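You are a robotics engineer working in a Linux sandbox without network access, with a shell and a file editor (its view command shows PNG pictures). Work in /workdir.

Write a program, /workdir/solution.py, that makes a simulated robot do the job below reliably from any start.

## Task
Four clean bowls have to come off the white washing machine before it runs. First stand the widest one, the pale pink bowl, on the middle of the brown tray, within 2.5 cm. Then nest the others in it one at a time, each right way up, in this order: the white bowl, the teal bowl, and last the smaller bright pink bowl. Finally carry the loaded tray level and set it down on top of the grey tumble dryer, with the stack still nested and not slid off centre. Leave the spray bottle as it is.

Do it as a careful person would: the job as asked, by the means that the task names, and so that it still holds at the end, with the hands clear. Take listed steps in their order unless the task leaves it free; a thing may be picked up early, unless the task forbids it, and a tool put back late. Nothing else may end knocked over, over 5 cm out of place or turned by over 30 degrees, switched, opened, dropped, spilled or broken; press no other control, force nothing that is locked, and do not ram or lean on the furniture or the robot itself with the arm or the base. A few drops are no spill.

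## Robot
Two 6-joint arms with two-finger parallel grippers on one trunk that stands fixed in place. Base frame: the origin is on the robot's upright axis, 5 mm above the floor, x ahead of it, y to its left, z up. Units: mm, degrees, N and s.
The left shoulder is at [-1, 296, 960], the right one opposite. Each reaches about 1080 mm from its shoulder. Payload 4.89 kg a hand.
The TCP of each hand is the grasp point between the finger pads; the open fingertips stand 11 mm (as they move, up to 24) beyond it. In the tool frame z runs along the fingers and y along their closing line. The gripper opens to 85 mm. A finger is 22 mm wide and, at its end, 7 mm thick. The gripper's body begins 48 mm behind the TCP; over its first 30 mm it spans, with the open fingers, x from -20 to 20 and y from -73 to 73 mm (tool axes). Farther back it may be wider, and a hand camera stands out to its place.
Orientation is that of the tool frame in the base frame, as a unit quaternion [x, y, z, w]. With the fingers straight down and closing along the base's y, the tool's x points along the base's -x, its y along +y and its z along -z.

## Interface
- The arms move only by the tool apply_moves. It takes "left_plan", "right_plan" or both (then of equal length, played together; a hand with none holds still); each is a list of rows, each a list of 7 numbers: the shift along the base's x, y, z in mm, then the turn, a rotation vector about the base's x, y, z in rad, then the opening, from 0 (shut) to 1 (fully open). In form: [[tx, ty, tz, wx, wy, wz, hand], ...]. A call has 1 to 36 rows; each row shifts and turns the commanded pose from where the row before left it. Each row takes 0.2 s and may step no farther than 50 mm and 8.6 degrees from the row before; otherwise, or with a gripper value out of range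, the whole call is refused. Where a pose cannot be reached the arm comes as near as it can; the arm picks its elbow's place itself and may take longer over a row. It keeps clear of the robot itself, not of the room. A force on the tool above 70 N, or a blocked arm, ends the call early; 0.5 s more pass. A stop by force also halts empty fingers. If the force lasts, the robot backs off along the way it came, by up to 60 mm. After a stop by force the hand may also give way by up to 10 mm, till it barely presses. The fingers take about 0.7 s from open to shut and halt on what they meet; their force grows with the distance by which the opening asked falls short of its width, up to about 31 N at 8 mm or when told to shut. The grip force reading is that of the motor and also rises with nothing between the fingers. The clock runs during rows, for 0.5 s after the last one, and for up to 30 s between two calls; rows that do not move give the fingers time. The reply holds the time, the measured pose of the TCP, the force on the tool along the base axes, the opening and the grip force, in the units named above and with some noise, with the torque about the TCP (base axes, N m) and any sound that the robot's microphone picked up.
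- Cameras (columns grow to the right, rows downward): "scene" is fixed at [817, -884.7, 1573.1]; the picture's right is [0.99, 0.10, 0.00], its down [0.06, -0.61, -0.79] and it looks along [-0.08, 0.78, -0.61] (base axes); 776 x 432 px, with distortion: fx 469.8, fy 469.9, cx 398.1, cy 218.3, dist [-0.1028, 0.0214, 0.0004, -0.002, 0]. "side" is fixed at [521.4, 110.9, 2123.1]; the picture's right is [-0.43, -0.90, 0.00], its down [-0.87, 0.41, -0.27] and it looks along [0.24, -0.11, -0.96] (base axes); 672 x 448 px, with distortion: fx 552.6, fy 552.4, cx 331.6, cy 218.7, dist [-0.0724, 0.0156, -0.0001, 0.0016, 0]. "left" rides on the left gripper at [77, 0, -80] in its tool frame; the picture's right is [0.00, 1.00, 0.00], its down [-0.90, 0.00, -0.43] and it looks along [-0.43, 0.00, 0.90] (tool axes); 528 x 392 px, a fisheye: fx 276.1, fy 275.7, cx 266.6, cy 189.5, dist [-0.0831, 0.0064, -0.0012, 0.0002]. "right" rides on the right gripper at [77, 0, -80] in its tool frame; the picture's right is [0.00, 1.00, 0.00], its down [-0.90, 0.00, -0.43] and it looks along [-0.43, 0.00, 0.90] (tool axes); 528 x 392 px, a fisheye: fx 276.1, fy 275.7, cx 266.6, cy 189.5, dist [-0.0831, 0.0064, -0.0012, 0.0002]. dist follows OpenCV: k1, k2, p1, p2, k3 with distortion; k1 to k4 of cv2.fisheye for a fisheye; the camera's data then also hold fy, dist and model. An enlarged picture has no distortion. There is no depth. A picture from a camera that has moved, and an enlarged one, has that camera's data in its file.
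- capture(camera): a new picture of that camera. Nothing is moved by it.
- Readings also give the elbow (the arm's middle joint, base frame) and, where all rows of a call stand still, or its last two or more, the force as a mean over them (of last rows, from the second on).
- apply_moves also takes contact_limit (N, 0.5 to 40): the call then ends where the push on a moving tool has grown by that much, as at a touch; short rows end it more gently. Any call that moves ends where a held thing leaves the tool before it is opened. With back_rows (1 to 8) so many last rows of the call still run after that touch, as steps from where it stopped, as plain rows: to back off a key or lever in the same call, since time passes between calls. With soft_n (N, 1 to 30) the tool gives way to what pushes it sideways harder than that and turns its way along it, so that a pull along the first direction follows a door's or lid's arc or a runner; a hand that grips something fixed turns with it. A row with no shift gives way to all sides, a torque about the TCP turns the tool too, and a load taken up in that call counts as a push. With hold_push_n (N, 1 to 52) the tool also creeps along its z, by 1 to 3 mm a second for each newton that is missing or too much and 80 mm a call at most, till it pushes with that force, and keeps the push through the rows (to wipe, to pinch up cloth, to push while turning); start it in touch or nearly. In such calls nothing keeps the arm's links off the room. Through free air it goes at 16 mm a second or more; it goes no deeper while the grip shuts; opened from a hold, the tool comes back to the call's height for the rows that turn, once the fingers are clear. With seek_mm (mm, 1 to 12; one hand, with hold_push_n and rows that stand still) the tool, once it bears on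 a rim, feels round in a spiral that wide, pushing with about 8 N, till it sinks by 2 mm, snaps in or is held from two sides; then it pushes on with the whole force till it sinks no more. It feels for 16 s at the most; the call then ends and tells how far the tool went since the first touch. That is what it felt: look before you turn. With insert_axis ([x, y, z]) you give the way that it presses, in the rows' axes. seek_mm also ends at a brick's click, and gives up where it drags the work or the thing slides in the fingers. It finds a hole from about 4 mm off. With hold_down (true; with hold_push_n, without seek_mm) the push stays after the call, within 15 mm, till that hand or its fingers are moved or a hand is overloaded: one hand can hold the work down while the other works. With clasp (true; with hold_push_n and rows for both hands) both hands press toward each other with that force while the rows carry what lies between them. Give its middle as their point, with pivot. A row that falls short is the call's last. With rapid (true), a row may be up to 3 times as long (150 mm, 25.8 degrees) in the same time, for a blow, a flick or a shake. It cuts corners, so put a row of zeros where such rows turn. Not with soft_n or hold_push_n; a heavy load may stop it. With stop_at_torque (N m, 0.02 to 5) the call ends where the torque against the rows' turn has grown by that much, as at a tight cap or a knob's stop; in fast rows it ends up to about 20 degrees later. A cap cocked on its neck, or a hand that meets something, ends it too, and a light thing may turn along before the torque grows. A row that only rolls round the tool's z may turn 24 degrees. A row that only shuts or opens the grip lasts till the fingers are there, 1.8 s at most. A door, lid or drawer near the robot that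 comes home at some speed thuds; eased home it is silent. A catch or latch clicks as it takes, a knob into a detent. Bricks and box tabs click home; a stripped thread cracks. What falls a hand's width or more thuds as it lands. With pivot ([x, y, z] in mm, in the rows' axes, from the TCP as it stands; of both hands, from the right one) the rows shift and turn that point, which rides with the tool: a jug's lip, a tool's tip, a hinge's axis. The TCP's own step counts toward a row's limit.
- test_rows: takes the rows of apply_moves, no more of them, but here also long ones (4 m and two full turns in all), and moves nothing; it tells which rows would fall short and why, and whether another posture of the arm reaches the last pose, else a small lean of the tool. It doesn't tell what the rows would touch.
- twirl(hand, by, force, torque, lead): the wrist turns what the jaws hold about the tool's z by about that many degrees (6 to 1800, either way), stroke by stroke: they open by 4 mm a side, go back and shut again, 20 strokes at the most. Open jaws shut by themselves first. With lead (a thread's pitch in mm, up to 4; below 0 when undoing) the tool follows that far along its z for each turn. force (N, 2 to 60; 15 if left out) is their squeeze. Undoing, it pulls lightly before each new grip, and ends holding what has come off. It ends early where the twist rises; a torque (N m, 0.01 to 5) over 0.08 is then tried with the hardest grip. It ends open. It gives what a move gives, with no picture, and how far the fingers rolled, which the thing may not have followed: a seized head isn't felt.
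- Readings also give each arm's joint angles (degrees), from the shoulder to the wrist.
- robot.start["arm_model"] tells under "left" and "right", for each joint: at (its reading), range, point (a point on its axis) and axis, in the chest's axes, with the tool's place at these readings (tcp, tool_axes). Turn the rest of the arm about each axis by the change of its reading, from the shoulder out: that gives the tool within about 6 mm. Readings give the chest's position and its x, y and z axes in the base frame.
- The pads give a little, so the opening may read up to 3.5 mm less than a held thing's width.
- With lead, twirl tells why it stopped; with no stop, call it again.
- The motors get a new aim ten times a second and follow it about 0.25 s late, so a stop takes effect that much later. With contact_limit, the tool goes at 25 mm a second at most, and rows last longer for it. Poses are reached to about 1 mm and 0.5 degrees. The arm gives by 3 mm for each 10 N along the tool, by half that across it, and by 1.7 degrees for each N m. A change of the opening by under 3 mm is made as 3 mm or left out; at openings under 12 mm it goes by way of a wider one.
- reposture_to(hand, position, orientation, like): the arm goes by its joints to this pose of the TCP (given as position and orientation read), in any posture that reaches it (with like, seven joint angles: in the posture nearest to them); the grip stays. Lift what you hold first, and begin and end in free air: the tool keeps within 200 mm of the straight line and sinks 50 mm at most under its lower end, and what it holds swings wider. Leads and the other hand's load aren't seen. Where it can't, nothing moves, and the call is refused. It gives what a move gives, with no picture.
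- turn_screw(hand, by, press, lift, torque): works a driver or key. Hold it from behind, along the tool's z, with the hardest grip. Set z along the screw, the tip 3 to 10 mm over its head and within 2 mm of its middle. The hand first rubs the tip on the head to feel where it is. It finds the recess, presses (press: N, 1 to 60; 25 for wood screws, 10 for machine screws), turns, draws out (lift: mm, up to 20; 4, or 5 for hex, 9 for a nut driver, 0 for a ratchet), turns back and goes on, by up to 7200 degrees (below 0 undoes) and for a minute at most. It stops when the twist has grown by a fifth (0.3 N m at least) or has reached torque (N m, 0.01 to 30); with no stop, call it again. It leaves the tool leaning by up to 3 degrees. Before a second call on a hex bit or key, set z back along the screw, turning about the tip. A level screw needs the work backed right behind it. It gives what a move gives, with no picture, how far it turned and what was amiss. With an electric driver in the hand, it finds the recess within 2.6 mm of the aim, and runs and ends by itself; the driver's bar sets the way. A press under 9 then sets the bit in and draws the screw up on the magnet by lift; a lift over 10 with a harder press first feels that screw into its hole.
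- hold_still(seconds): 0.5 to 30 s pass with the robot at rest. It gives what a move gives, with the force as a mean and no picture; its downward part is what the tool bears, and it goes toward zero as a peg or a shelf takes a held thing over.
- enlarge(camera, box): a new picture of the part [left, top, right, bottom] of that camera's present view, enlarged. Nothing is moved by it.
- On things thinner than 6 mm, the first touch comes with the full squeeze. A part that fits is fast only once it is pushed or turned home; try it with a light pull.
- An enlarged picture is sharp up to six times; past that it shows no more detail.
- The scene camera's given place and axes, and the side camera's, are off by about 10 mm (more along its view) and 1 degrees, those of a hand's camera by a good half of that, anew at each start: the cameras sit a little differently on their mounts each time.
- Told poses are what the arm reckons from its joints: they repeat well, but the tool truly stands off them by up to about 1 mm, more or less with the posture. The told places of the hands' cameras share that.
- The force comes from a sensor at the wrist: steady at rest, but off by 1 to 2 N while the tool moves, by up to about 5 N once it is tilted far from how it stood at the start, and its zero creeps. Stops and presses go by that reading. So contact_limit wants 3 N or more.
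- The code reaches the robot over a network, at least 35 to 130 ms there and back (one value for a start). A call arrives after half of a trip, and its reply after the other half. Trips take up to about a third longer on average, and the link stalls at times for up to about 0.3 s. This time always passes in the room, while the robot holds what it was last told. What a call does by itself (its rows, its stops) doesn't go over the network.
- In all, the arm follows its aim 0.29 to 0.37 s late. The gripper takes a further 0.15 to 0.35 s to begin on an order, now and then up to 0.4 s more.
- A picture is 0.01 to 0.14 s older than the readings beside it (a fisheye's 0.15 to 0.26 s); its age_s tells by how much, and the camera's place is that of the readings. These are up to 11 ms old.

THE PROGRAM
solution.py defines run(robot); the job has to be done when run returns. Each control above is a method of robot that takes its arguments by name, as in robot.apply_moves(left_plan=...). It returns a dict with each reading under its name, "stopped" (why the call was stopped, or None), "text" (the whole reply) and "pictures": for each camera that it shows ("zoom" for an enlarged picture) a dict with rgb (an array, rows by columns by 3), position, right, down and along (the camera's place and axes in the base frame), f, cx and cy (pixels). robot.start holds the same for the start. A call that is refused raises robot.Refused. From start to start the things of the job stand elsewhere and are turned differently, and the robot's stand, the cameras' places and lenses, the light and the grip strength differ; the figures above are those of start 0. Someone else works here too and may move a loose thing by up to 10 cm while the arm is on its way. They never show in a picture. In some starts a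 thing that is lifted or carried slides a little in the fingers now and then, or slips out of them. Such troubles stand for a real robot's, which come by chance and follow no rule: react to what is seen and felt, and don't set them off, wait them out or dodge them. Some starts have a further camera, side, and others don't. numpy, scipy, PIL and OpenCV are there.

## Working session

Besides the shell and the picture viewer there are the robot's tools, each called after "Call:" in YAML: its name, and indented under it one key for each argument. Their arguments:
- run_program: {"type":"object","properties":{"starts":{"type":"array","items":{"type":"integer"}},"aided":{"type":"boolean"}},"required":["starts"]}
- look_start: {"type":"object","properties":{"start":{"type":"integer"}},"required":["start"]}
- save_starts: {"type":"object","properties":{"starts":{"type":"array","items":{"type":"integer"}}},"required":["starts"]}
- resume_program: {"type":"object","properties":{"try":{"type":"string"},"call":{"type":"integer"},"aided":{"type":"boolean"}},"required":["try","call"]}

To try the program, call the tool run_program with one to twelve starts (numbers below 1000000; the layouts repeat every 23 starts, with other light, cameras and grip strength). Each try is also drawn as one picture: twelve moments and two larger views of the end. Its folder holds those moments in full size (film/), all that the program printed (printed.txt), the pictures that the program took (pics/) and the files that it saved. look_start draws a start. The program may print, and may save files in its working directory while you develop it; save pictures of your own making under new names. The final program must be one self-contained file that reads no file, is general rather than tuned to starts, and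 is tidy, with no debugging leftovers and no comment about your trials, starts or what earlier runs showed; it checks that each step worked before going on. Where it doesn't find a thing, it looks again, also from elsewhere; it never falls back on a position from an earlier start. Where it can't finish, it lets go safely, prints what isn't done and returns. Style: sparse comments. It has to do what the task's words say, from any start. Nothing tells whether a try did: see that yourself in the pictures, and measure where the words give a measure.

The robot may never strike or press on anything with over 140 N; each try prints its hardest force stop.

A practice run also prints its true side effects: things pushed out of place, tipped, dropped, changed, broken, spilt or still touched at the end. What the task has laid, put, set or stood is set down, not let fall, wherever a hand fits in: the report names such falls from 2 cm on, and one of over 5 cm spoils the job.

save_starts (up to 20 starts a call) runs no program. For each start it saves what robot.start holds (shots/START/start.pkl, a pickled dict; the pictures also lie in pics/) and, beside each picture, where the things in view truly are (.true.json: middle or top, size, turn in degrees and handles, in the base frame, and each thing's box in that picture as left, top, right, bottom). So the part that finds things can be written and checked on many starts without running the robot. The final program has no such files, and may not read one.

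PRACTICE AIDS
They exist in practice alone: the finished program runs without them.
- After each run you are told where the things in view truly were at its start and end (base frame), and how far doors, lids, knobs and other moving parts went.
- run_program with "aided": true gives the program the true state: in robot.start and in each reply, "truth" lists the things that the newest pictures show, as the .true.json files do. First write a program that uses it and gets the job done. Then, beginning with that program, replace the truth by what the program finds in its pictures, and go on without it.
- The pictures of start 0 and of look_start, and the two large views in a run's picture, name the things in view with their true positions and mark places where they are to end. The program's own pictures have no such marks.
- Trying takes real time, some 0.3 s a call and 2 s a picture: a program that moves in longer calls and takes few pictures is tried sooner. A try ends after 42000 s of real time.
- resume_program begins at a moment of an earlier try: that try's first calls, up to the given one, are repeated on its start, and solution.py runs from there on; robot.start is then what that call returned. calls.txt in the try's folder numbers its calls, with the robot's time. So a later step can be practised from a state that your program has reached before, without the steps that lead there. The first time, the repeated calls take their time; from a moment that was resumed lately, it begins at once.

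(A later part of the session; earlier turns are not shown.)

```bash
cd /workdir && ls && wc -l src/* && cat build.sh && wc runs/013_start0/printed.txt && head -c 9000 runs/013_start0/printed.txt
```

```text
build.sh
calib.py
core.py
dev.py
ed.py
exp
logv.py
mont.py
old
pics
runs
shots
solution.py
src
start0
summ.py
tmp
  225 src/1_geometry.py
  101 src/2_arm.py
  256 src/3_vision.py
  216 src/4_rig.py
  121 src/4x_look.py
  245 src/5_plan.py
  262 src/6_job.py
 1426 total
cd /workdir; cat src/1_*.py src/2_*.py src/3_*.py src/4_*.py src/4x_*.py src/5_*.py src/6_*.py > core.py; if [ -n "$1" ]; then cat core.py "$@" > solution.py; else cp core.py solution.py; fi
  120  2128 10983 runs/013_start0/printed.txt
[11] survey tray [784 -62 842] err [-0.3 -0.4 -2.9] yaw -0.1 q 0.82 0.76 0.90 seen 5.00 ok
[12] survey teal bowl [ 698 -349  895] err [-0.5 -0.5 -1. ] tilt 0/0.2 q 0.88 0.90 0.79 0.83 seen 1.00 ok
[13] survey bright pink bowl [ 854 -405  897] err [-0.2  0.5  0.4] tilt 0/0.1 q 0.86 0.84 0.78 0.88 seen 1.00 ok
[14] survey pale pink bowl [944 -95 902] err [-3.3 -0.3  0.7] tilt 0/1.3 q 0.62 0.76 0.72 0.96 seen 1.00 ok
[15] survey white bowl [1053 -321  894] err [ 2.3  1.  -1.8] tilt 0/0.6 q 0.67 0.67 0.62 0.92 seen 1.00 ok
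[15] room err [-0.9 -1.  -2.9] -0.3 clutter 54
[17] == approach pale pink bowl left lean 20 sway -0
[19] pick tray [785 -61 842] err [ 1.1  0.5 -2.9] yaw -0.1 q 0.74 0.72 0.74 seen 1.38 ok
[20] pick pale pink bowl [949 -93 900] err [ 2.4  1.7 -1.1] tilt 0/0.6 q 0.59 0.78 0.64 0.83 seen 1.00 ok
[23] grip 0 [(6.4, [-0.8, -0.7, 0.7])] 
[26] put/see_held pale pink bowl [948 -93 934] err [-0.5  0.2 -0.7] tilt 1/1.2 q 0.54 0.77 0.78 0.88 seen 0.68 ok
[26] put tray [785 -61 842] err [ 1.   0.8 -2.9] yaw -0.3 q 0.71 0.73 0.76 seen 1.33 ok
[30] put/see_held pale pink bowl [944 -93 932] err [ 0.2 -0.7 -1.3] tilt 0/0.1 q 0.55 0.78 0.81 0.87 seen 0.68 ok
[30] put tray [785 -61 842] err [ 0.9  1.2 -2.9] yaw -0.2 q 0.71 0.72 0.76 seen 1.33 ok
[35] put/see_held pale pink bowl [784 -61 932] err [-2.2 -1.1 -1.7] tilt 0/2.1 q 0.68 0.76 0.70 0.94 seen 0.68 ok
[35] put tray [786 -62 842] err [ 1.5 -0.  -2.9] yaw -0.1 q 0.71 0.65 0.72 seen 1.17 ok
[38] lowered True [-0.2  0.   4.7] [-1.2, -0.3, -0.8] [(4, 0, 23, 3), (267, -260, 15, 0), (-85, -287, 15, 0), (70, -344, 15, 0)]
[39] grip 13.0 [(12.8, [-1.2, -0.7, 0.9])] [(5, 1, 21, 0), (267, -260, 15, 0), (-85, -287, 15, 0), (70, -344, 15, 0)]
[43] seek pale pink bowl [788 -62 906] err [-1.4 -1.2  0.9] tilt 0/0.3 q 0.70 0.85 0.72 0.82 seen 1.00 ok
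[46] == approach white bowl right lean 18 sway -0
[48] pick tray [783 -63 842] err [-0.5 -0.9 -2.9] yaw -0.3 q 0.84 0.63 0.80 seen 1.21 ok
[48] pick white bowl [1053 -321  893] err [ 2.2  1.5 -2.9] tilt 0/1.4 q 0.47 0.44 0.51 0.65 seen 0.84 ok
[51] grip 0 [(4.1, [-0.6, 0.9, 1.5])] 
[54] put/see_held white bowl [1052 -320  930] err [ 0.8  1.1 -1.6] tilt 1/2.1 q 0.62 0.70 0.66 0.67 seen 0.64 ok
[54] put tray [783 -64 842] err [-1.1 -2.1 -2.9] yaw -0.8 q 0.81 0.65 0.79 seen 1.17 ok
[58] put/see_held white bowl [ 893 -165  927] err [ 1.   0.4 -1.4] tilt 1/0.4 q 0.49 0.43 0.52 0.79 seen 0.64 ok
[58] put tray [784 -62 842] err [-0.3  0.3 -2.9] yaw -0.3 q 0.84 0.66 0.71 seen 1.25 ok
[64] put/see_held white bowl [788 -61 972] err [ 0.4  0.9 -1.3] tilt 1/0.5 q 0.56 0.61 0.69 0.82 seen 0.62 ok
[64] put tray [785 -61 842] err [ 0.6  0.8 -2.9] yaw 0.1 q 0.81 0.67 0.72 seen 1.12 ok
[67] lowered True [0.3 0.3 0.5] [0.3, 1.0, -0.4] [(2, 1, 22, 2), (3, -1, 28, 0), (-85, -287, 15, 0), (70, -344, 15, 0)]
[68] grip 13.0 [(12.8, [0.7, 1.0, 1.4])] [(-4, 1, 21, 0), (-1, -1, 26, 0), (-85, -287, 15, 0), (70, -344, 15, 0)]
[72] seek white bowl [783 -63 907] err [-0.5 -0.3 -0.5] tilt 0/0.1 q 0.88 0.94 0.80 0.70 seen 1.00 ok
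[74] == approach teal bowl right lean 18 sway -0
[76] pick tray [783 -64 842] err [-1.  -2.4 -2.9] yaw -0.7 q 0.67 0.64 0.65 seen 0.92 ok
[76] pick teal bowl [ 700 -349  895] err [ 1.2  0.  -1.5] tilt 0/0.3 q 0.88 0.86 0.85 0.75 seen 0.86 ok
[79] grip 0 [(6.4, [-0.6, 1.5, 0.9])] 
[82] put/see_held teal bowl [ 700 -348  928] err [ 0.8  0.6 -1.8] tilt 1/0.9 q 0.89 0.89 0.87 0.80 seen 0.66 ok
[82] put tray [784 -64 842] err [-0.5 -2.4 -2.9] yaw -0.6 q 0.75 0.77 0.69 seen 0.58 ok
[86] put/see_held teal bowl [ 741 -205  928] err [ 1.1 -0.6 -1.4] tilt 0/0.1 q 0.89 0.86 0.89 0.74 seen 0.64 ok
[86] put tray [784 -65 842] err [-0.1 -3.  -2.9] yaw -0.3 q 0.79 0.73 0.68 seen 0.62 ok
[92] put/see_held teal bowl [782 -63 971] err [ 1.2 -0.3 -2.3] tilt 0/0.6 q 0.88 0.88 0.89 0.65 seen 0.64 ok
[92] put tray [784 -64 842] err [ 0.1 -1.8 -2.9] yaw -0.2 q 0.80 0.77 0.64 seen 1.00 ok
[92] gone? white bowl [783 -63 907] err [-0.1 -0.1 -0.6] tilt 0/0.0 q 0.75 0.90 0.73 0.19 seen 1.11 NO
[93] put/review white bowl [783 -63 907] err [-0.2  0.4 -0.1] tilt 0/0.2 q 0.75 0.93 0.78 0.21 seen 0.71 NO
[94] put/review white bowl [1052  -33  893] err [267.4  31.7 -14.2] tilt 0/4.4 q 0.14 0.13 0.10 0.89 seen 1.00 NO
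[95] put/review white bowl [1044 -114  894] err [260.2 -50.6 -13.7] tilt 0/1.4 q 0.13 0.09 0.06 0.98 seen 1.00 NO
[96] put/review white bowl [1043  -88  894] err [259.4 -25.7 -12.9] tilt 0/1.1 q 0.16 0.11 0.05 0.98 seen 1.00 NO
[97] put/review white bowl [964 -82 945] err [172.4 -18.   39.2] tilt 0/20.8 q 0.38 0.22 0.45 0.89 seen 1.00 NO
[98] put/review white bowl [ 917 -108  963] err [124.6 -44.1  57.2] tilt 0/20.9 q 0.45 0.26 0.45 0.89 seen 1.00 NO
[99] put/review white bowl [ 971 -161  939] err [179.  -97.5  33.7] tilt 0/20.8 q 0.24 0.23 0.46 0.90 seen 1.00 NO
[102] lowered True [-1.1  0.3  0.7] [0.3, 1.1, 1.6] [(-4, 1, 21, 0), (-3, -1, 27, 2), (-4, -1, 46, 0), (70, -344, 15, 0)]
[103] grip 13.0 [(12.8, [-0.4, 1.1, 1.3])] [(-4, 1, 21, 0), (-2, -1, 26, 0), (-3, -1, 45, 2), (70, -344, 15, 0)]
[107] seek white bowl [782 -63 906] err [-0.7  0.3 -1.7] tilt 0/1.3 q 0.43 0.49 0.51 0.00 seen 1.00 NO
[108] seek white bowl [1042  -39  894] err [259.9  25.2 -13.7] tilt 0/2.0 q 0.15 0.15 0.13 0.98 seen 1.00 NO
[109] seek white bowl [1041 -102  895] err [257.7 -38.4 -12.3] tilt 0/2.8 q 0.10 0.10 0.05 0.98 seen 1.00 NO
[110] seek white bowl [1044  -93  893] err [261.4 -30.1 -14.4] tilt 0/1.1 q 0.10 0.10 0.07 0.97 seen 1.00 NO
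[111] seek white bowl [1047  -94  910] err [255.7 -29.8   4.5] tilt 0/20.4 q 0.20 0.19 0.47 0.92 seen 1.00 NO
[112] seek white bowl [1003 -144  925] err [211.9 -80.2  19.5] tilt 0/20.4 q 0.17 0.16 0.48 0.93 seen 1.00 NO
[113] seek white bowl [990 -86 932] err [199.1 -22.   26.5] tilt 0/20.3 q 0.23 0.22 0.45 0.91 seen 1.00 NO
[117] seek white bowl [781 -63 907] err [-1.1  0.6 -0.6] tilt 0/0.8 q 0.46 0.53 0.50 0.00 seen 1.00 NO
[118] seek white bowl [1044  -39  893] err [262.5  25.2 -14.4] tilt 0/2.8 q 0.16 0.16 0.12 0.98 seen 1.00 NO
[119] seek white bowl [1039 -126  893] err [256.6 -63.  -13.8] tilt 0/1.2 q 0.09 0.09 0.06 0.98 seen 1.00 NO
[120] seek white bowl [ 931 -311  891] err [ 148.9 -248.1  -15.9] tilt 0/0.2 q 0.00 0.01 0.00 0.99 seen 1.00 NO
[121] seek white bowl [ 983 -128  933] err [192.6 -63.6  27.5] tilt 0/20.3 q 0.18 0.17 0.50 0.93 seen 1.00 NO
[122] seek white bowl [972 -73 939] err [181.2  -9.3  33.8] tilt 0/20.4 q 0.18 0.17 0.48 0.93 seen 1.00 NO
[123] seek white bowl [ 917 -114  959] err [126.6 -49.7  53.6] tilt 0/20.5 q 0.20 0.20 0.50 0.93 seen 1.00 NO
[127] seek white bowl [781 -63 907] err [-0.7  0.2 -0.6] tilt 0/0.4 q 0.45 0.52 0.50 0.00 seen 1.00 NO
[128] seek white bowl [ 707 -271  892] err [ -73.5 -210.   -15.1] tilt 0/5.1 q 0.29 0.18 0.14 0.96 seen 1.00 NO
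[129] seek white bowl [ 710 -261  897] err [ -71.9 -198.8  -10.5] tilt 0/2.4 q 0.31 0.15 0.13 0.97 seen 1.00 NO
[130] seek white bowl [ 707 -293  893] err [ -75.2 -228.9  -14.6] tilt 0/3.0 q 0.17 0.17 0.17 0.95 seen 1.00 NO
[131] seek white bowl [924  32 878] err [140.3  75.1 -19.9] tilt 0/50.1 q 0.05 0.08 0.08 0.97 seen 1.00 NO
[132] seek white bowl [865  -6 935] err [80.2 37.3 36.2] tilt 0/49.5 q 0.13 0.20 0.17 0.93 seen 1.00 NO
[133] seek white bowl [957 -75 942] err [166.2 -11.7  36.6] tilt 0/20.5 q 0.38 0.63 0.78 0.87 seen 1.00 ok
[136] seek teal bowl [782 -62 927] err [0.2 0.6 0.5] tilt 2/2.2 q 0.89 0.92 0.84 0.84 seen 1.00 ok
[138] == approach white bowl right lean 34 sway -0
[140] pick tray [783 -63 842] err [-1.2 -1.1 -2.9] yaw -0.7 q 0.76 0.76 0.49 seen 1.33 ok
[140] pick white bowl [976 -81 939] err [185.8 -16.9  33.3] tilt 0/18.9 q 0.08 0.09 0.10 0.96 seen 0.88 NO
[141] pick white bowl [1056 -263  894] err [ 272.7 -199.9  -12.8] tilt 0/3.3 q 0.15 0.24 0.14 0.94 seen 0.68 NO
[142] pick white bowl [1068  -43  894] err [286.3  19.4 -12.9] tilt 0/1.0 q 0.08 0.09 0.09 0.95 seen 1.00 NO
[143] pick white bowl [1104  -45  892] err [322.5  18.2 -15.3] tilt 0/0.2 q 0.16 0.17 0.16 0.94 seen 1.00 NO
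[144] pick white bowl [1068  -70  918] err [276.7  -5.7  12.5] tilt 0/22.1 q 0.07 0.08 0.07 0.96 seen 1.00 NO
[145] pick white bowl [1029  -83  936] err [236.9 -19.2  30.5] tilt 0/23.6 q 0.08 0.08 0.08 0.96 seen 1.00 NO
[146] pick white bowl [1077 -103  913] err [283.6 -39.2   8. ] tilt 0/26.5 q 0.01 0.00 0.00 0.96 seen 1.00 NO
[148] seek white bowl [976 -82 940] err [186.4 -17.5  34.1] tilt 0/18.1 q 0.09 0.10 0.12 0.96 seen 0.89 NO
[149] seek white bowl [1069  -43  895] err [287.1  19.6 -12.7] tilt 0/1.6 q 0.08 0.09 0.09 0.97 seen 1.00 NO
[150] seek white bowl [1103  -44  892] err [321.6  18.9 -15.4] tilt 0/1.6 q 0.17 0.17 0.15 0.97 seen 1.00 NO
[151] seek white bowl [1058 -250  894] err [ 274.2 -187.9  -13.6] tilt 0/3.6 q 0.15 0.19 0.13 0.96 seen 0.73 NO
[152] seek white bowl [1057  -73  922] err [264.5  -9.1  17. ] tilt 0/24.5 q 0.07 0.08 0.06 0.97 seen 1.00 NO
[153] seek white bowl [1071  -68  916] err [279.4  -4.2  10.7] tilt 0/23.2 q 0.07 0.08 0.07 0.97 seen 1.00 NO
[154] seek white 
```

```bash
cd /workdir && cat src/1_geometry.py src/2_arm.py
```

```text
"""Nest four bowls on a tray and carry the tray to the tumble dryer with both hands.

Lengths are in mm, angles in radians, poses 4 x 4 matrices in the base frame.
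"""

from copy import copy
from dataclasses import dataclass
from functools import partial
from itertools import product

import cv2
import numpy as np
from scipy.sparse.csgraph import dijkstra
from scipy.spatial.distance import cdist
from scipy.spatial.transform import Rotation

DEG = np.pi / 180
UP = np.array([0.0, 0.0, 1.0])
HANDS = ("left", "right")
OTHER = {"left": "right", "right": "left"}
RNG = np.random.default_rng(0)

# Furniture as (low corner, high corner) in the room frame, which is found in the pictures:
# origin in the middle of the dryer's top, x toward the wall, y to the left.
DRYER = np.array([[-287.0, -301.0, -850.0], [280.0, 299.0, 0.0]])
WASHER = np.array([[-271.0, -937.0, -850.0], [279.0, -342.0, 0.0]])
SHELF = np.array([[10.0, -932.0, 425.0], [312.0, 297.0, 450.0]])
FURNITURE = np.array([
    [[-292, -940, -850], [312, 300, 0]],      # both machines
    [[-370, -940, -850], [0, 300, -45]],      # their controls and doors
    [[5, -940, 422], [312, 305, 700]],        # the shelf with its things
    [[285, -2000, -850], [900, 2000, 1500]],  # the wall with its fittings
    [[-20, 310, 100], [312, 900, 700]],       # the safe beside the shelf
], float)

BOTTLE_HEIGHT = 285.0
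TRAY_HALF = np.array([130.0, 80.0])
TRAY_CORNERS = np.array([[1, 1, 0], [-1, 1, 0], [-1, -1, 0], [1, -1, 0]]) * [*TRAY_HALF, 0]
TRAY_HEIGHT, TRAY_FLOOR, TRAY_WALL = 22.0, 4.0, 3.0

# Tints are the logs of red/green, of blue/green and of green, against the washer's white.
TRAY_TINT, DRYER_TINT = (0.30, -0.22, -1.0), (0.0, 0.0, -0.43)
SHELF_TINT, FLOOR_TINT = (0.20, -0.32, -0.27), (0.19, -0.26, -0.74)


@dataclass(frozen=True)
class Bowl:
    """A bowl's pose is the middle of its rim, with z out of its mouth."""

    name: str
    radius: float
    height: float
    wall: float
    flare: float  # lean of the wall from upright
    depth: float  # how far the fingers may reach down the wall and still let it nest
    rise: float   # height of its rim, once in place, over the pose of what it stands in
    tint: tuple

    @property
    def rings(self):
        """Radius and depth below the rim of circles on the outside, from the lip to the foot."""
        shape = np.array([[1, 0.017], [0.895, 0.49], [0.85, 0.59], [0.765, 0.71], [0.64, 0.82], [0.45, 1]])
        shape[1:, 0] -= self.flare - 18 * DEG
        return shape * [self.radius, self.height]

    def hull(self, margin):
        radii, depths = self.rings.T[..., None, None]
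        return ((radii + margin) * heading(np.arange(0, 360, 15) * DEG) - depths * UP).reshape(-1, 3)


BOWLS = (
    Bowl("pale pink bowl", 70.0, 56.5, 4.3, 20 * DEG, 18.0, 60.5, (0.23, -0.05, -0.30)),
    Bowl("white bowl", 55.0, 51.0, 6.1, 18 * DEG, 13.0, 1.5, (0.01, -0.01, 0.0)),
    Bowl("teal bowl", 55.0, 51.0, 5.5, 18 * DEG, 13.0, 18.0, (-0.48, -0.04, -0.47)),
    Bowl("bright pink bowl", 55.0, 51.0, 5.5, 18 * DEG, 13.0, 16.0, (0.34, 0.10, -0.36)),
)


class Unfinished(Exception):
    """The job cannot be carried on."""


# ---------------------------------------------------------------- geometry

def length(v):
    return np.linalg.norm(v, axis=-1)


def unit(v):
    return v / (length(v)[..., None] + 1e-12)


def vector(x, y, z):
    return np.stack(np.broadcast_arrays(x, y, z), axis=-1).astype(float)


def heading(angle):
    return vector(np.cos(angle), np.sin(angle), 0.0)


def bearing(v):
    return np.arctan2(v[..., 1], v[..., 0])


def wrap(angle):
    return (angle + np.pi) % (2 * np.pi) - np.pi


def grid(*axes):
    return np.stack(np.meshgrid(*axes, indexing="ij"), axis=-1).reshape(-1, len(axes)).astype(float)


def apart(a, b):
    """Distance seen from above."""
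    return length((a - b)[..., :2])


def ranked(costs):
    """Indices of the finite costs, the least first."""
    order = np.argsort(costs)
    return order[np.isfinite(costs[order])]


def pose_of(position, axes=np.eye(3)):
    position = np.asarray(position, float)
    pose = np.zeros(np.broadcast_shapes(position.shape[:-1], axes.shape[:-2]) + (4, 4))
    pose[..., :3, :3], pose[..., :3, 3], pose[..., 3, 3] = axes, position, 1.0
    return pose


def place(pose):
    return pose[..., :3, 3]


def yaw_of(pose):
    return bearing(pose[..., :3, 0])


def tilt_of(pose):
    return np.arccos(np.clip(pose[..., 2, 2], -1, 1))


def rotation(rotvec):
    rotvec = np.asarray(rotvec, float)
    return Rotation.from_rotvec(rotvec.reshape(-1, 3)).as_matrix().reshape(rotvec.shape + (3,))


def shift(x, y, z):
    return pose_of(vector(x, y, z))


def turn(x, y, z):
    return pose_of(np.zeros(3), rotation(vector(x, y, z)))


def level_pose(state):
    """Pose from (x, y, z, yaw)."""
    state = np.asarray(state, float)
    return pose_of(state[..., :3], rotation(state[..., 3:] * UP))


def free_pose(state):
    """Pose from a shift and a rotation vector."""
    return pose_of(state[..., :3], rotation(state[..., 3:]))


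def righted(pose):
    """The pose turned upright by the shortest way."""
    return pose_of(place(pose), rotation(unit(np.cross(pose[:3, 2], UP)) * tilt_of(pose)) @ pose[:3, :3])


def inverse(pose):
    return np.linalg.inv(pose)


def apply(pose, points):
    return points @ np.swapaxes(pose[..., :3, :3], -1, -2) + place(pose)[..., None, :]


def difference(a, b):
    """The shift and the rotation vector that lead from pose a to pose b."""
    return np.r_[place(b) - place(a), Rotation.from_matrix(b[:3, :3] @ a[:3, :3].T).as_rotvec()]


def line(a, b, count=8):
    steps = np.linspace(0, 1, count)[:, None] * difference(a, b)
    return pose_of(place(a) + steps[:, :3], rotation(steps[:, 3:]) @ a[:3, :3])


def signed_gap(excess):
    return length(np.maximum(excess, 0)) + np.minimum(excess.max(axis=-1), 0)


def box_gap(points, box):
    return signed_gap(np.maximum(box[0] - points, points - box[1]))


def find_route(start, goal, nodes, is_free, step):
    """Finely spaced states from start to goal, by way of some of the nodes, or None."""
    def between(a, b):
        return np.linspace(a, b, int(np.abs((b - a) / step).max()) + 2)[1:]

    if is_free(between(start, goal)).all():
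        return [between(start, goal)]
    nodes = np.vstack([start, goal, nodes[is_free(nodes)][:160]])
    cost = cdist(nodes / step, nodes / step) + 4.0
    passed = set()
    for _ in range(900):
        parents = dijkstra(cost, indices=0, return_predecessors=True)[1]
        if parents[1] < 0:
            break
        chain = [1]
        while chain[0] != 0:
            chain.insert(0, parents[chain[0]])
        legs = list(zip(chain, chain[1:]))
        for a, b in set(legs) - passed:
            if is_free(between(nodes[a], nodes[b])).all():
                passed.add((a, b))
            else:
                cost[a, b] = cost[b, a] = np.inf
        if passed.issuperset(legs):
            return [between(nodes[a], nodes[b]) for a, b in legs]
    return None


# ---------------------------------------------------------------- arm model

TIP = 24.2  # fingertips beyond the TCP at small openings
FULL_OPENING, TRAVEL_OPENING, RELEASE_OPENING = 85.0, 28.0, 13.0
TRUNK = np.array([[[-90, -540, 0], [175, 540, 805]], [[-110, -70, 0], [30, 70, 1900]]], float)


def gripper_balls(opening):
    """Balls (x, y, z, radius) in the tool frame that cover the fingers and their links."""
    half, back = opening / 2, 13 * (opening / FULL_OPENING) ** 3
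    one = np.array([[5, half + 3, 18 - back, 6], [-5, half + 3, 18 - back, 6],
                    [0, half + 4, 2 - back, 12], [0, half + 17, -22 - back, 17],
                    [0, 0.7 * half + 34, -42 - back, 15], [0, 0.2 * half + 51, -64 - back, 15]])
    return np.vstack([one, one * [1, -1, 1, 1]])


class Arm:
    """Kinematics of one arm with its elbow up.

    A posture is the heading of the arm's plane, the upper arm's lean from upright, the elbow's
    bend, the wrist link's lean from upright, and the last two joints.
    """

    UPPER, FORE, OFFSET, WRIST, TOOL = 425.0, 392.0, 134.0, 100.0, 242.0
    PALM = np.array([[0, 0, -72, 32], [0, 0, -105, 40], [0, 0, -150, 42], [0, 0, -195, 42],
                     [0, 0, -240, 46], [0, 0, -265, 46], [80, 0, -92, 28], [50, 0, -125, 22]], float)
    NEAR_BODY, HAND = slice(0, 19), slice(-16, None)

    def __init__(self, hand, start):
        self.base = np.add(start["arm_model"][hand]["point"][0], start["chest position"])
        self.inward = 1.0 if hand == "right" else -1.0

    def solve(self, pose):
        x, z = pose[..., :3, 0], pose[..., :3, 2]
        wrist = place(pose) - self.TOOL * z - self.base
        swing = np.arcsin(np.minimum(self.OFFSET / length(wrist[..., :2]), 1))
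        plane = bearing(wrist) - self.inward * swing
        ahead, left = heading(plane), heading(plane + np.pi / 2)
        link = unit(np.cross(z, left))
        end = wrist - self.WRIST * link
        out, up = (end * ahead).sum(-1), end[..., 2]
        cosine = (out ** 2 + up ** 2 - self.UPPER ** 2 - self.FORE ** 2) / (2 * self.UPPER * self.FORE)
        bend = np.arccos(np.clip(cosine, -1, 1)) * (swing < 1.0)
        lean = np.arctan2(out, up) - np.arctan2(self.FORE * np.sin(bend), self.UPPER + self.FORE * np.cos(bend))
        nod = np.arctan2((link * ahead).sum(-1), link[..., 2])
        sway = np.arccos(np.clip(self.inward * (z * left).sum(-1), -1, 1))
        roll = np.arctan2(-(x * np.cross(z, link)).sum(-1), -(x * link).sum(-1))
        return np.stack([plane, lean, bend, nod, sway, roll], axis=-1)

    @staticmethod
    def slack(posture):
        """Angle left before the nearest joint limit or singular posture; negative if past it."""
        plane, lean, bend, nod, sway, roll = np.moveaxis(posture / DEG, -1, 0)
        wrist = lean + bend + 90 - nod
        return DEG * np.min([160 - abs(plane), lean + 40, 108 - lean, bend - 12, 156 - bend, wrist + 55,
                             265 - wrist, 68 - abs(sway - 90), 168 - abs(roll)], axis=0)

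    def skeleton(self, posture):
        plane, lean, bend, nod, sway, roll = np.moveaxis(posture[..., None], -2, 0)
        ahead, left = heading(plane[..., 0]), heading(plane[..., 0] + np.pi / 2)
        side = self.inward * left
        elbow = self.base + self.UPPER * (np.sin(lean) * ahead + np.cos(lean) * UP)
        end = elbow + self.FORE * (np.sin(lean + bend) * ahead + np.cos(lean + bend) * UP)
        link = np.sin(nod) * ahead + np.cos(nod) * UP
        z = np.cos(sway) * side + np.sin(sway) * np.cross(left, link)
        x = -np.cos(roll) * link - np.sin(roll) * np.cross(z, link)
        tcp = end + self.OFFSET * side + self.WRIST * link + self.TOOL * z
        return elbow, end, side, link, pose_of(tcp, np.stack([x, np.cross(z, x), z], axis=-1))

    def tool(self, posture):
        return self.skeleton(posture)[-1]

    def balls(self, posture, opening=TRAVEL_OPENING):
        """Centres and radii of balls that cover the arm and its hand."""
        elbow, end, side, link, tool = self.skeleton(posture)
        wrist = end + self.OFFSET * side
        parts = [(self.base + 0 * side, 75), (self.base + 140 * side, 75)]
        parts += [(self.base + k / 7 * (elbow - self.base) + 138 * side, 54) for k in range(1, 7)]
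        parts += [(elbow + k * side, 66) for k in (145, 75, 10)]
        parts += [(elbow + k / 9 * (end - elbow) + 7 * side, 44) for k in range(1, 9)]
        parts += [(end + k * side, 48) for k in (-15, 35, 85)]
        parts += [(wrist + k * link, 47) for k in (-22, 15, 55)]
        hand = np.vstack([self.PALM, gripper_balls(opening)])
        centres = np.concatenate([np.stack([c for c, _ in parts], axis=-2), apply(tool, hand[:, :3])], axis=-2)
        return centres, np.r_[[r for _, r in parts], hand[:, 3]]

    def own_gap(self, balls):
        centres, radii = balls
        gap = balls_gap((centres[..., :self.NEAR_BODY.stop - 2, :], radii[:self.NEAR_BODY.stop - 2]),
                        (centres[..., self.HAND, :], radii[self.HAND]))
        for box in TRUNK:
            gap = np.minimum(gap, (box_gap(centres, box) - radii).min(axis=-1))
        return gap


def balls_gap(a, b):
    squares = (a[0] ** 2).sum(-1)[..., :, None] + (b[0] ** 2).sum(-1)[..., None, :]
    distance = np.sqrt(np.maximum(squares - 2 * a[0] @ np.swapaxes(b[0], -1, -2), 0))
    return (distance - a[1][:, None] - b[1]).min(axis=(-1, -2))
```

```bash
cd /workdir && cat src/3_vision.py
```

```text
# ---------------------------------------------------------------- vision

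# Straight edges of a wide open finger pad in the tool frame, with y counted from its face.
PAD_EDGES = np.array([
    [[-10.94, 0, -24], [-10.94, 0, -10]], [[-10.94, 0, -10], [-10.94, 0, 4]], [[-6, 0, 11], [6, 0, 11]],
    [[10.94, 1.58, -25], [10.94, 1.58, 5]], [[10.94, 6.63, -25], [10.94, 6.63, 5]],
    [[10.94, 2, -26.42], [10.94, 6.2, -26.42]], [[-10.94, 0.3, -26.42], [-10.94, 2.5, -26.42]]])
TUNE = np.array([0.01, 0.08])
FINE = (3, 2, 2, 1.4, 1.4, 1, 1, 0.7, 0.7)  # blurs in mm
UNSEEN = 0.3  # edge support granted to a point that a picture cannot show


class View:
    """A picture in log colours with its camera, and a mask of what the robot leaves in sight."""

    def __init__(self, picture, camera=None):
        self.lens, self.camera = picture, camera
        axes = np.column_stack([picture["right"], picture["down"], picture["along"]])
        self.pose = pose_of(picture["position"], axes)
        self.tones = {0: np.log(np.asarray(picture["rgb"], np.float32) + 10)}
        self.white = np.percentile(self.tones[0], 90, axis=(0, 1))
        self.clear = np.ones(self.tones[0].shape[:2], np.uint8)
        if picture.get("model") == "fisheye":
            lit = (cv2.GaussianBlur(self.tones[0], (0, 0), 2).max(axis=2) > np.log(20)).astype(np.uint8)
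            self.clear[:] = 0
            cv2.fillConvexPoly(self.clear, cv2.convexHull(cv2.findNonZero(lit)), 1)
        self.clear = cv2.erode(self.clear, np.ones((13, 13), np.uint8), borderValue=0)

    def project(self, points):
        x, y, z = np.moveaxis((points - place(self.pose)) @ self.pose[:3, :3], -1, 0)
        k = self.lens.get("dist")
        if self.lens.get("model") == "fisheye":
            r = np.hypot(x, y) + 1e-9
            angle = np.minimum(np.arctan2(r, z), 1.6)
            scale = angle * np.polyval([*k[::-1], 1], angle ** 2) / r
            u, v = x * scale, y * scale
        else:
            z = np.maximum(z, np.hypot(x, y) / 1.5 + 1e-6)
            u, v = x / z, y / z
            if k is not None:
                r2 = u * u + v * v
                scale = np.polyval([k[4], k[1], k[0], 1], r2) + 2 * (k[2] * v + k[3] * u)
                u, v = u * scale + k[3] * r2, v * scale + k[2] * r2
        f = self.lens["f"]
        return np.stack([f * u + self.lens["cx"], self.lens.get("fy", f) * v + self.lens["cy"]], axis=-1)

    def hide(self, points):
        outline = cv2.convexHull(np.round(self.project(points)).astype(np.int32))
        cv2.fillConvexPoly(self.clear, outline, 0)

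    def hide_balls(self, centres, radii):
        shell = unit(grid(*[(-1, -0.4, 0.4, 1)] * 3))
        for centre, radius in zip(centres, radii):
            if (centre - place(self.pose)) @ self.pose[:3, 2] > radius:
                self.hide(centre + radius * shell)

    @staticmethod
    def read(image, pixels):
        flat = pixels.reshape(-1, 2).astype(np.float32)
        rows = np.pad(flat, ((0, -len(flat) % 1024), (0, 0))).reshape(-1, 1024, 2)
        values = cv2.remap(image, rows, None, cv2.INTER_LINEAR, borderMode=cv2.BORDER_REPLICATE)
        return values.reshape((-1,) + image.shape[2:])[:len(flat)].reshape(pixels.shape[:-1] + image.shape[2:])

    def tint_at(self, pixels, blur):
        if blur not in self.tones:
            self.tones[blur] = cv2.GaussianBlur(self.tones[0], (0, 0), 0.7 * blur)
        r, g, b = np.moveaxis(self.read(self.tones[blur], pixels) - self.white, -1, 0)
        return np.stack([r - g, b - g, g], axis=-1)

    def tint(self, points, blur=1):
        pixels = self.project(points)
        return self.tint_at(pixels, blur), self.read(self.clear, pixels) > 0

    def sides(self, poses, points, tangents, blur):
        """Tints to the left and right of a thing's directed edge, and where it is in sight."""
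        pixels = self.project(apply(poses, points))
        left = blur * unit(self.project(apply(poses, points + tangents)) - pixels)[..., ::-1] * [1, -1]
        return self.tint_at(pixels + left, blur), self.tint_at(pixels - left, blur), self.read(self.clear, pixels) > 0

    def pixels_for(self, size, poses):
        pixels = size * self.lens["f"] / np.median(length(place(poses) - place(self.pose)))
        return np.clip(2 ** (np.round(2 * np.log2(pixels)) / 2), 1, 16)

    def edge(self, poses, points, tangents, blur):
        """How clearly an edge runs this way through the points, the tint to its left, and where it is in sight."""
        pixels = self.project(apply(poses, points))
        along = blur * unit(self.project(apply(poses, points + tangents)) - pixels)
        left = along[..., ::-1] * [1, -1]
        a, b, c, d = (self.tint_at(pixels + i * left + k * along, blur) for i, k in product((1, -1), (1.2, -1.2)))
        contrast = np.maximum(length(a + b - c - d) - 2 * length(a - b + c - d) - TUNE[0], 0)
        return contrast / (contrast + TUNE[1]), (a + b) / 2, self.read(self.clear, pixels) > 0

    def balance(self, room):
        """Take the washer's top as white."""
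        pixels = self.project(apply(room, grid(*np.linspace(WASHER[0] + 25, WASHER[1] - 25, 30).T[:2], [0])))
        tones = self.read(self.tones[0], pixels)[self.read(self.clear, pixels) > 0]
        tones = tones[(np.ptp(tones - self.white, axis=1) < 0.16) & (tones[:, 1] > self.white[1] - 0.5)]
        if len(tones) > 40:
            self.white = np.median(tones[tones[:, 1] >= np.median(tones[:, 1])], axis=0)


def likeness(tint, wanted, shade=0.5):
    """0 to 1: how well a tint passes for the wanted one, paler, deeper or shaded."""
    hue = np.array(wanted[:2])
    strength = np.clip(tint[..., :2] @ hue / (hue @ hue + 1e-9), 0.75, 1.6)
    miss = length(tint[..., :2] - strength[..., None] * hue) / (0.05 + 0.1 * length(hue))
    return np.exp(-0.5 * (miss ** 2 + ((tint[..., 2] - wanted[2]) / shade) ** 2))


def edge_strength(left, right, typical=0.12):
    contrast = length((left - right) * [1.5, 1.5, 1])
    return contrast / (contrast + typical)


def support(values, seen):
    return np.where(seen, values, UNSEEN).mean(axis=-1)


def fit(score, guess, spread, blurs, pivot=np.eye(4), size=200):
    """Maximise score(poses, blur) near the guess by the cross-entropy method, from coarse to fine.

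    The spread is a shift and a turn in degrees along the axes of the pivot, a pose in the thing's frame.
    """
    spread = np.multiply(spread, [1, 1, 1, DEG, DEG, DEG])
    basis = np.diag(spread)[spread > 0]
    mean, shape = np.zeros(len(basis)), np.eye(len(basis))
    for blur in blurs:
        draws = RNG.standard_normal((size, len(mean))) @ np.linalg.cholesky(shape).T
        poses = guess @ pivot @ free_pose((mean + draws) @ basis) @ inverse(pivot)
        best = draws[np.argsort(0.002 * length(mean + draws) ** 2 - score(poses, blur))[:size // 10]]
        mean = mean + best.mean(axis=0)
        shape = 0.15 * shape + 0.8 * best.T @ best / len(best)
    return guess @ pivot @ free_pose(mean @ basis) @ inverse(pivot)


def best_fit(score, guesses, spread, blurs, **options):
    found = np.array([fit(score, guess, spread, blurs, **options) for guess in guesses])
    return found[score(found, blurs[-1]).argmax()]


def shortlist(score, poses, blur, count, spacing):
    """The poses that score best, no two of them too near each other."""
    scores = np.concatenate([score(part, blur) for part in np.array_split(poses, len(poses) // 1500 + 1)])
    chosen = []
    while len(chosen) < count and np.isfinite(scores.max()):
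        chosen.append(poses[scores.argmax()])
        scores[length(place(poses) - place(chosen[-1])) < spacing] = -np.inf
    return chosen


def pad_score(views, opening, tools, blur):
    """How well a picture of each of the two finger pads fits the tool poses."""
    points = np.linspace(PAD_EDGES[:, 0], PAD_EDGES[:, 1], 12 if blur < 2 else 5, axis=1) + [0, opening / 2, 0]
    tangents = np.broadcast_to(unit(np.diff(PAD_EDGES, axis=1)), points.shape)
    score = 1.0
    for view, mirror in zip(views, ([1, -1, 1], [1, 1, 1])):
        left, right, _ = view.sides(tools, points.reshape(-1, 3) * mirror, tangents.reshape(-1, 3) * mirror, blur)
        dark = np.clip(-np.minimum(left[..., 2], right[..., 2]) / 0.3, 0, 1)
        score = score * np.sqrt((edge_strength(left, right, 0.3) * dark).mean(axis=-1))
    return score


def border(box, count=14):
    """Points and tangents anticlockwise round the top of a box."""
    (x0, y0, _), (x1, y1, z) = box
    corners = np.array([[x0, y0, z], [x1, y0, z], [x1, y1, z], [x0, y1, z], [x0, y0, z]])
    points = np.linspace(corners[:-1], corners[1:], count + 2, axis=1)[:, 1:-1]
    return points.reshape(-1, 3), np.repeat(unit(np.diff(corners, axis=0)), count, axis=0)


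def room_score(views, rooms, blur):
    """How well the colours of the furniture fit and, unless the blur is None, its edges."""
    floor = np.array([[-750, -950, -850], [-420, 300, -850]])
    parts = (WASHER, (0, 0, 0)), (DRYER, DRYER_TINT), (SHELF, SHELF_TINT), (floor, FLOOR_TINT)
    total = 0.0
    for view, (box, tint) in product(views, parts):
        spots = grid(*np.linspace(box[0] + 40, box[1] - 40, 5).T[:2], [box[1, 2]])
        found, seen = view.tint(apply(rooms, spots), 2)
        seen &= box is not SHELF or place(view.pose)[2] > SHELF[1, 2] - DRYER[0, 2]
        total = total + support(likeness(found, tint, 0.25), seen) / 4
        if blur and box[1, 2] == 0:
            top, beyond, seen = view.sides(rooms, *border(box), blur)
            total = total + support(edge_strength(top, beyond) * likeness(top, tint), seen) / 2
    return total / len(views)


def search_room(views):
    """The room frame, roughly, or None."""
    score = partial(room_score, views)
    ahead, left, yaw = grid(np.arange(350, 1300, 70), np.arange(-700, 1400, 70), np.arange(-88, 89, 8) * DEG).T
    guesses = shortlist(score, turn(0, 0, yaw) @ shift(ahead, left, -DRYER[0, 2]), None, 16, 130)
    rough = np.array([fit(score, guess, (50, 50, 0, 0, 0, 6), [8] * 5, size=100) for guess in guesses])
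    guesses = shortlist(score, rough, 8, 4, 1)
    for view in views:
        view.balance(guesses[0])
    room = best_fit(score, guesses * 2, (70, 70, 0, 0, 0, 8), [8] * 9 + [4] * 3, pivot=shift(0, -320, 0))
    return room if score(room[None], 8)[0] > 0.6 else None


def bowl_evidence(bowl, nested, view, poses, blur):
    """Support for the outline, the two edges of the rim and the colour, each with where it is in sight."""
    count = 24 if blur > 2 else 56
    blur = view.pixels_for(blur, poses)
    angles = np.linspace(0, 2 * np.pi, count, endpoint=False)
    out, along = heading(angles), heading(angles + np.pi / 2)
    eye = apply(inverse(poses), place(view.pose)[None])
    # The outline is the hull of the body's rings as they appear in the plane of the rim.
    radii, depths = bowl.rings[:1 if nested else None].T
    scale = np.abs(eye[..., 2] / (eye[..., 2] + depths + 1e-6))
    reach = ((1 - scale)[..., None] * (eye @ out.T) + (scale * radii)[..., None]).argmax(axis=1)
    outline = radii[reach, None] * out - depths[reach, None] * UP
    strength, inside, seen = view.edge(poses, outline, np.sign(eye[..., 2:]) * along, blur)
    evidence = [(strength * (0.6 + 0.4 * likeness(inside, bowl.tint, 1.0)), seen)]
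    for ring in (bowl.radius * out - 0.9 * UP, (bowl.radius - 1.9) * out + 0.9 * UP):
        evidence.append(view.edge(poses, ring, along, blur)[::2])
    mouth, seen = view.tint(apply(poses, bowl.radius * out * np.resize([0.88, 0.6, 0.88, 0.3], count)[:, None]))
    return evidence + [(likeness(mouth, bowl.tint), seen)]


def tray_evidence(view, poses, blur):
    """Support for the outline of the sides and of the ends and for the colour, each with where it is in sight."""
    points, tangents = border(np.array([[*-TRAY_HALF, 0], [*TRAY_HALF, TRAY_HEIGHT - 0.8]]), 6 if blur > 4 else 12)
    out = np.cross(tangents, UP)
    foot = (points - 2.2 * out) * [1, 1, 0.1]
    sight = apply(inverse(poses), place(view.pose)[None]) - points
    outline = np.where(((sight * out).sum(-1) > 0.1 * sight[..., 2])[..., None], foot, points)
    inside, beyond, seen = view.sides(poses, outline, tangents, view.pixels_for(blur, poses))
    browner = np.maximum((inside - beyond) @ [1.0, -1.0, -0.5], 0)
    browner /= browner + 0.15
    ends = out[:, 0] != 0
    floor, floor_seen = view.tint(apply(poses, points * [0.88, 0.82, 0.7]))
    return [(browner[:, ~ends], seen[:, ~ends]), (browner[:, ends], seen[:, ends]),
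            (likeness(floor, TRAY_TINT), floor_seen)]


def mean_support(evidence, views, poses, blur):
    return np.mean([support(*part) for view in views for part in evidence(view, poses, blur)], axis=0)


def appraise(evidence, views, pose):
    """For each kind of evidence: the support where it is in sight, and how many whole views that amounts to."""
    parts = [np.concatenate(part, axis=-1) for part in zip(*(evidence(view, pose[None], FINE[-1]) for view in views))]
    return np.array([[(values * seen).sum() / max(seen.sum(), 1), seen.mean() * len(views)] for values, seen in parts]).T


def bare_dryer(views, room):
    """Cells of the dryer's top, and which of them some picture shows to be bare."""
    cells = grid(*[np.arange(low + 45, high - 35, 20) for low, high in DRYER.T[:2]], [0])
    bare = np.zeros(len(cells), bool)
    for view in views:
        tint, seen = view.tint(apply(room, cells)[:, None] + grid(*[np.linspace(-16, 16, 5)] * 2, [0]))
        grey = (likeness(tint, DRYER_TINT, 0.35) > 0.4) & seen
        bare |= grey.all(axis=1) & (np.ptp(tint[..., 2], axis=1) < 0.17)
    return cells, bare
```

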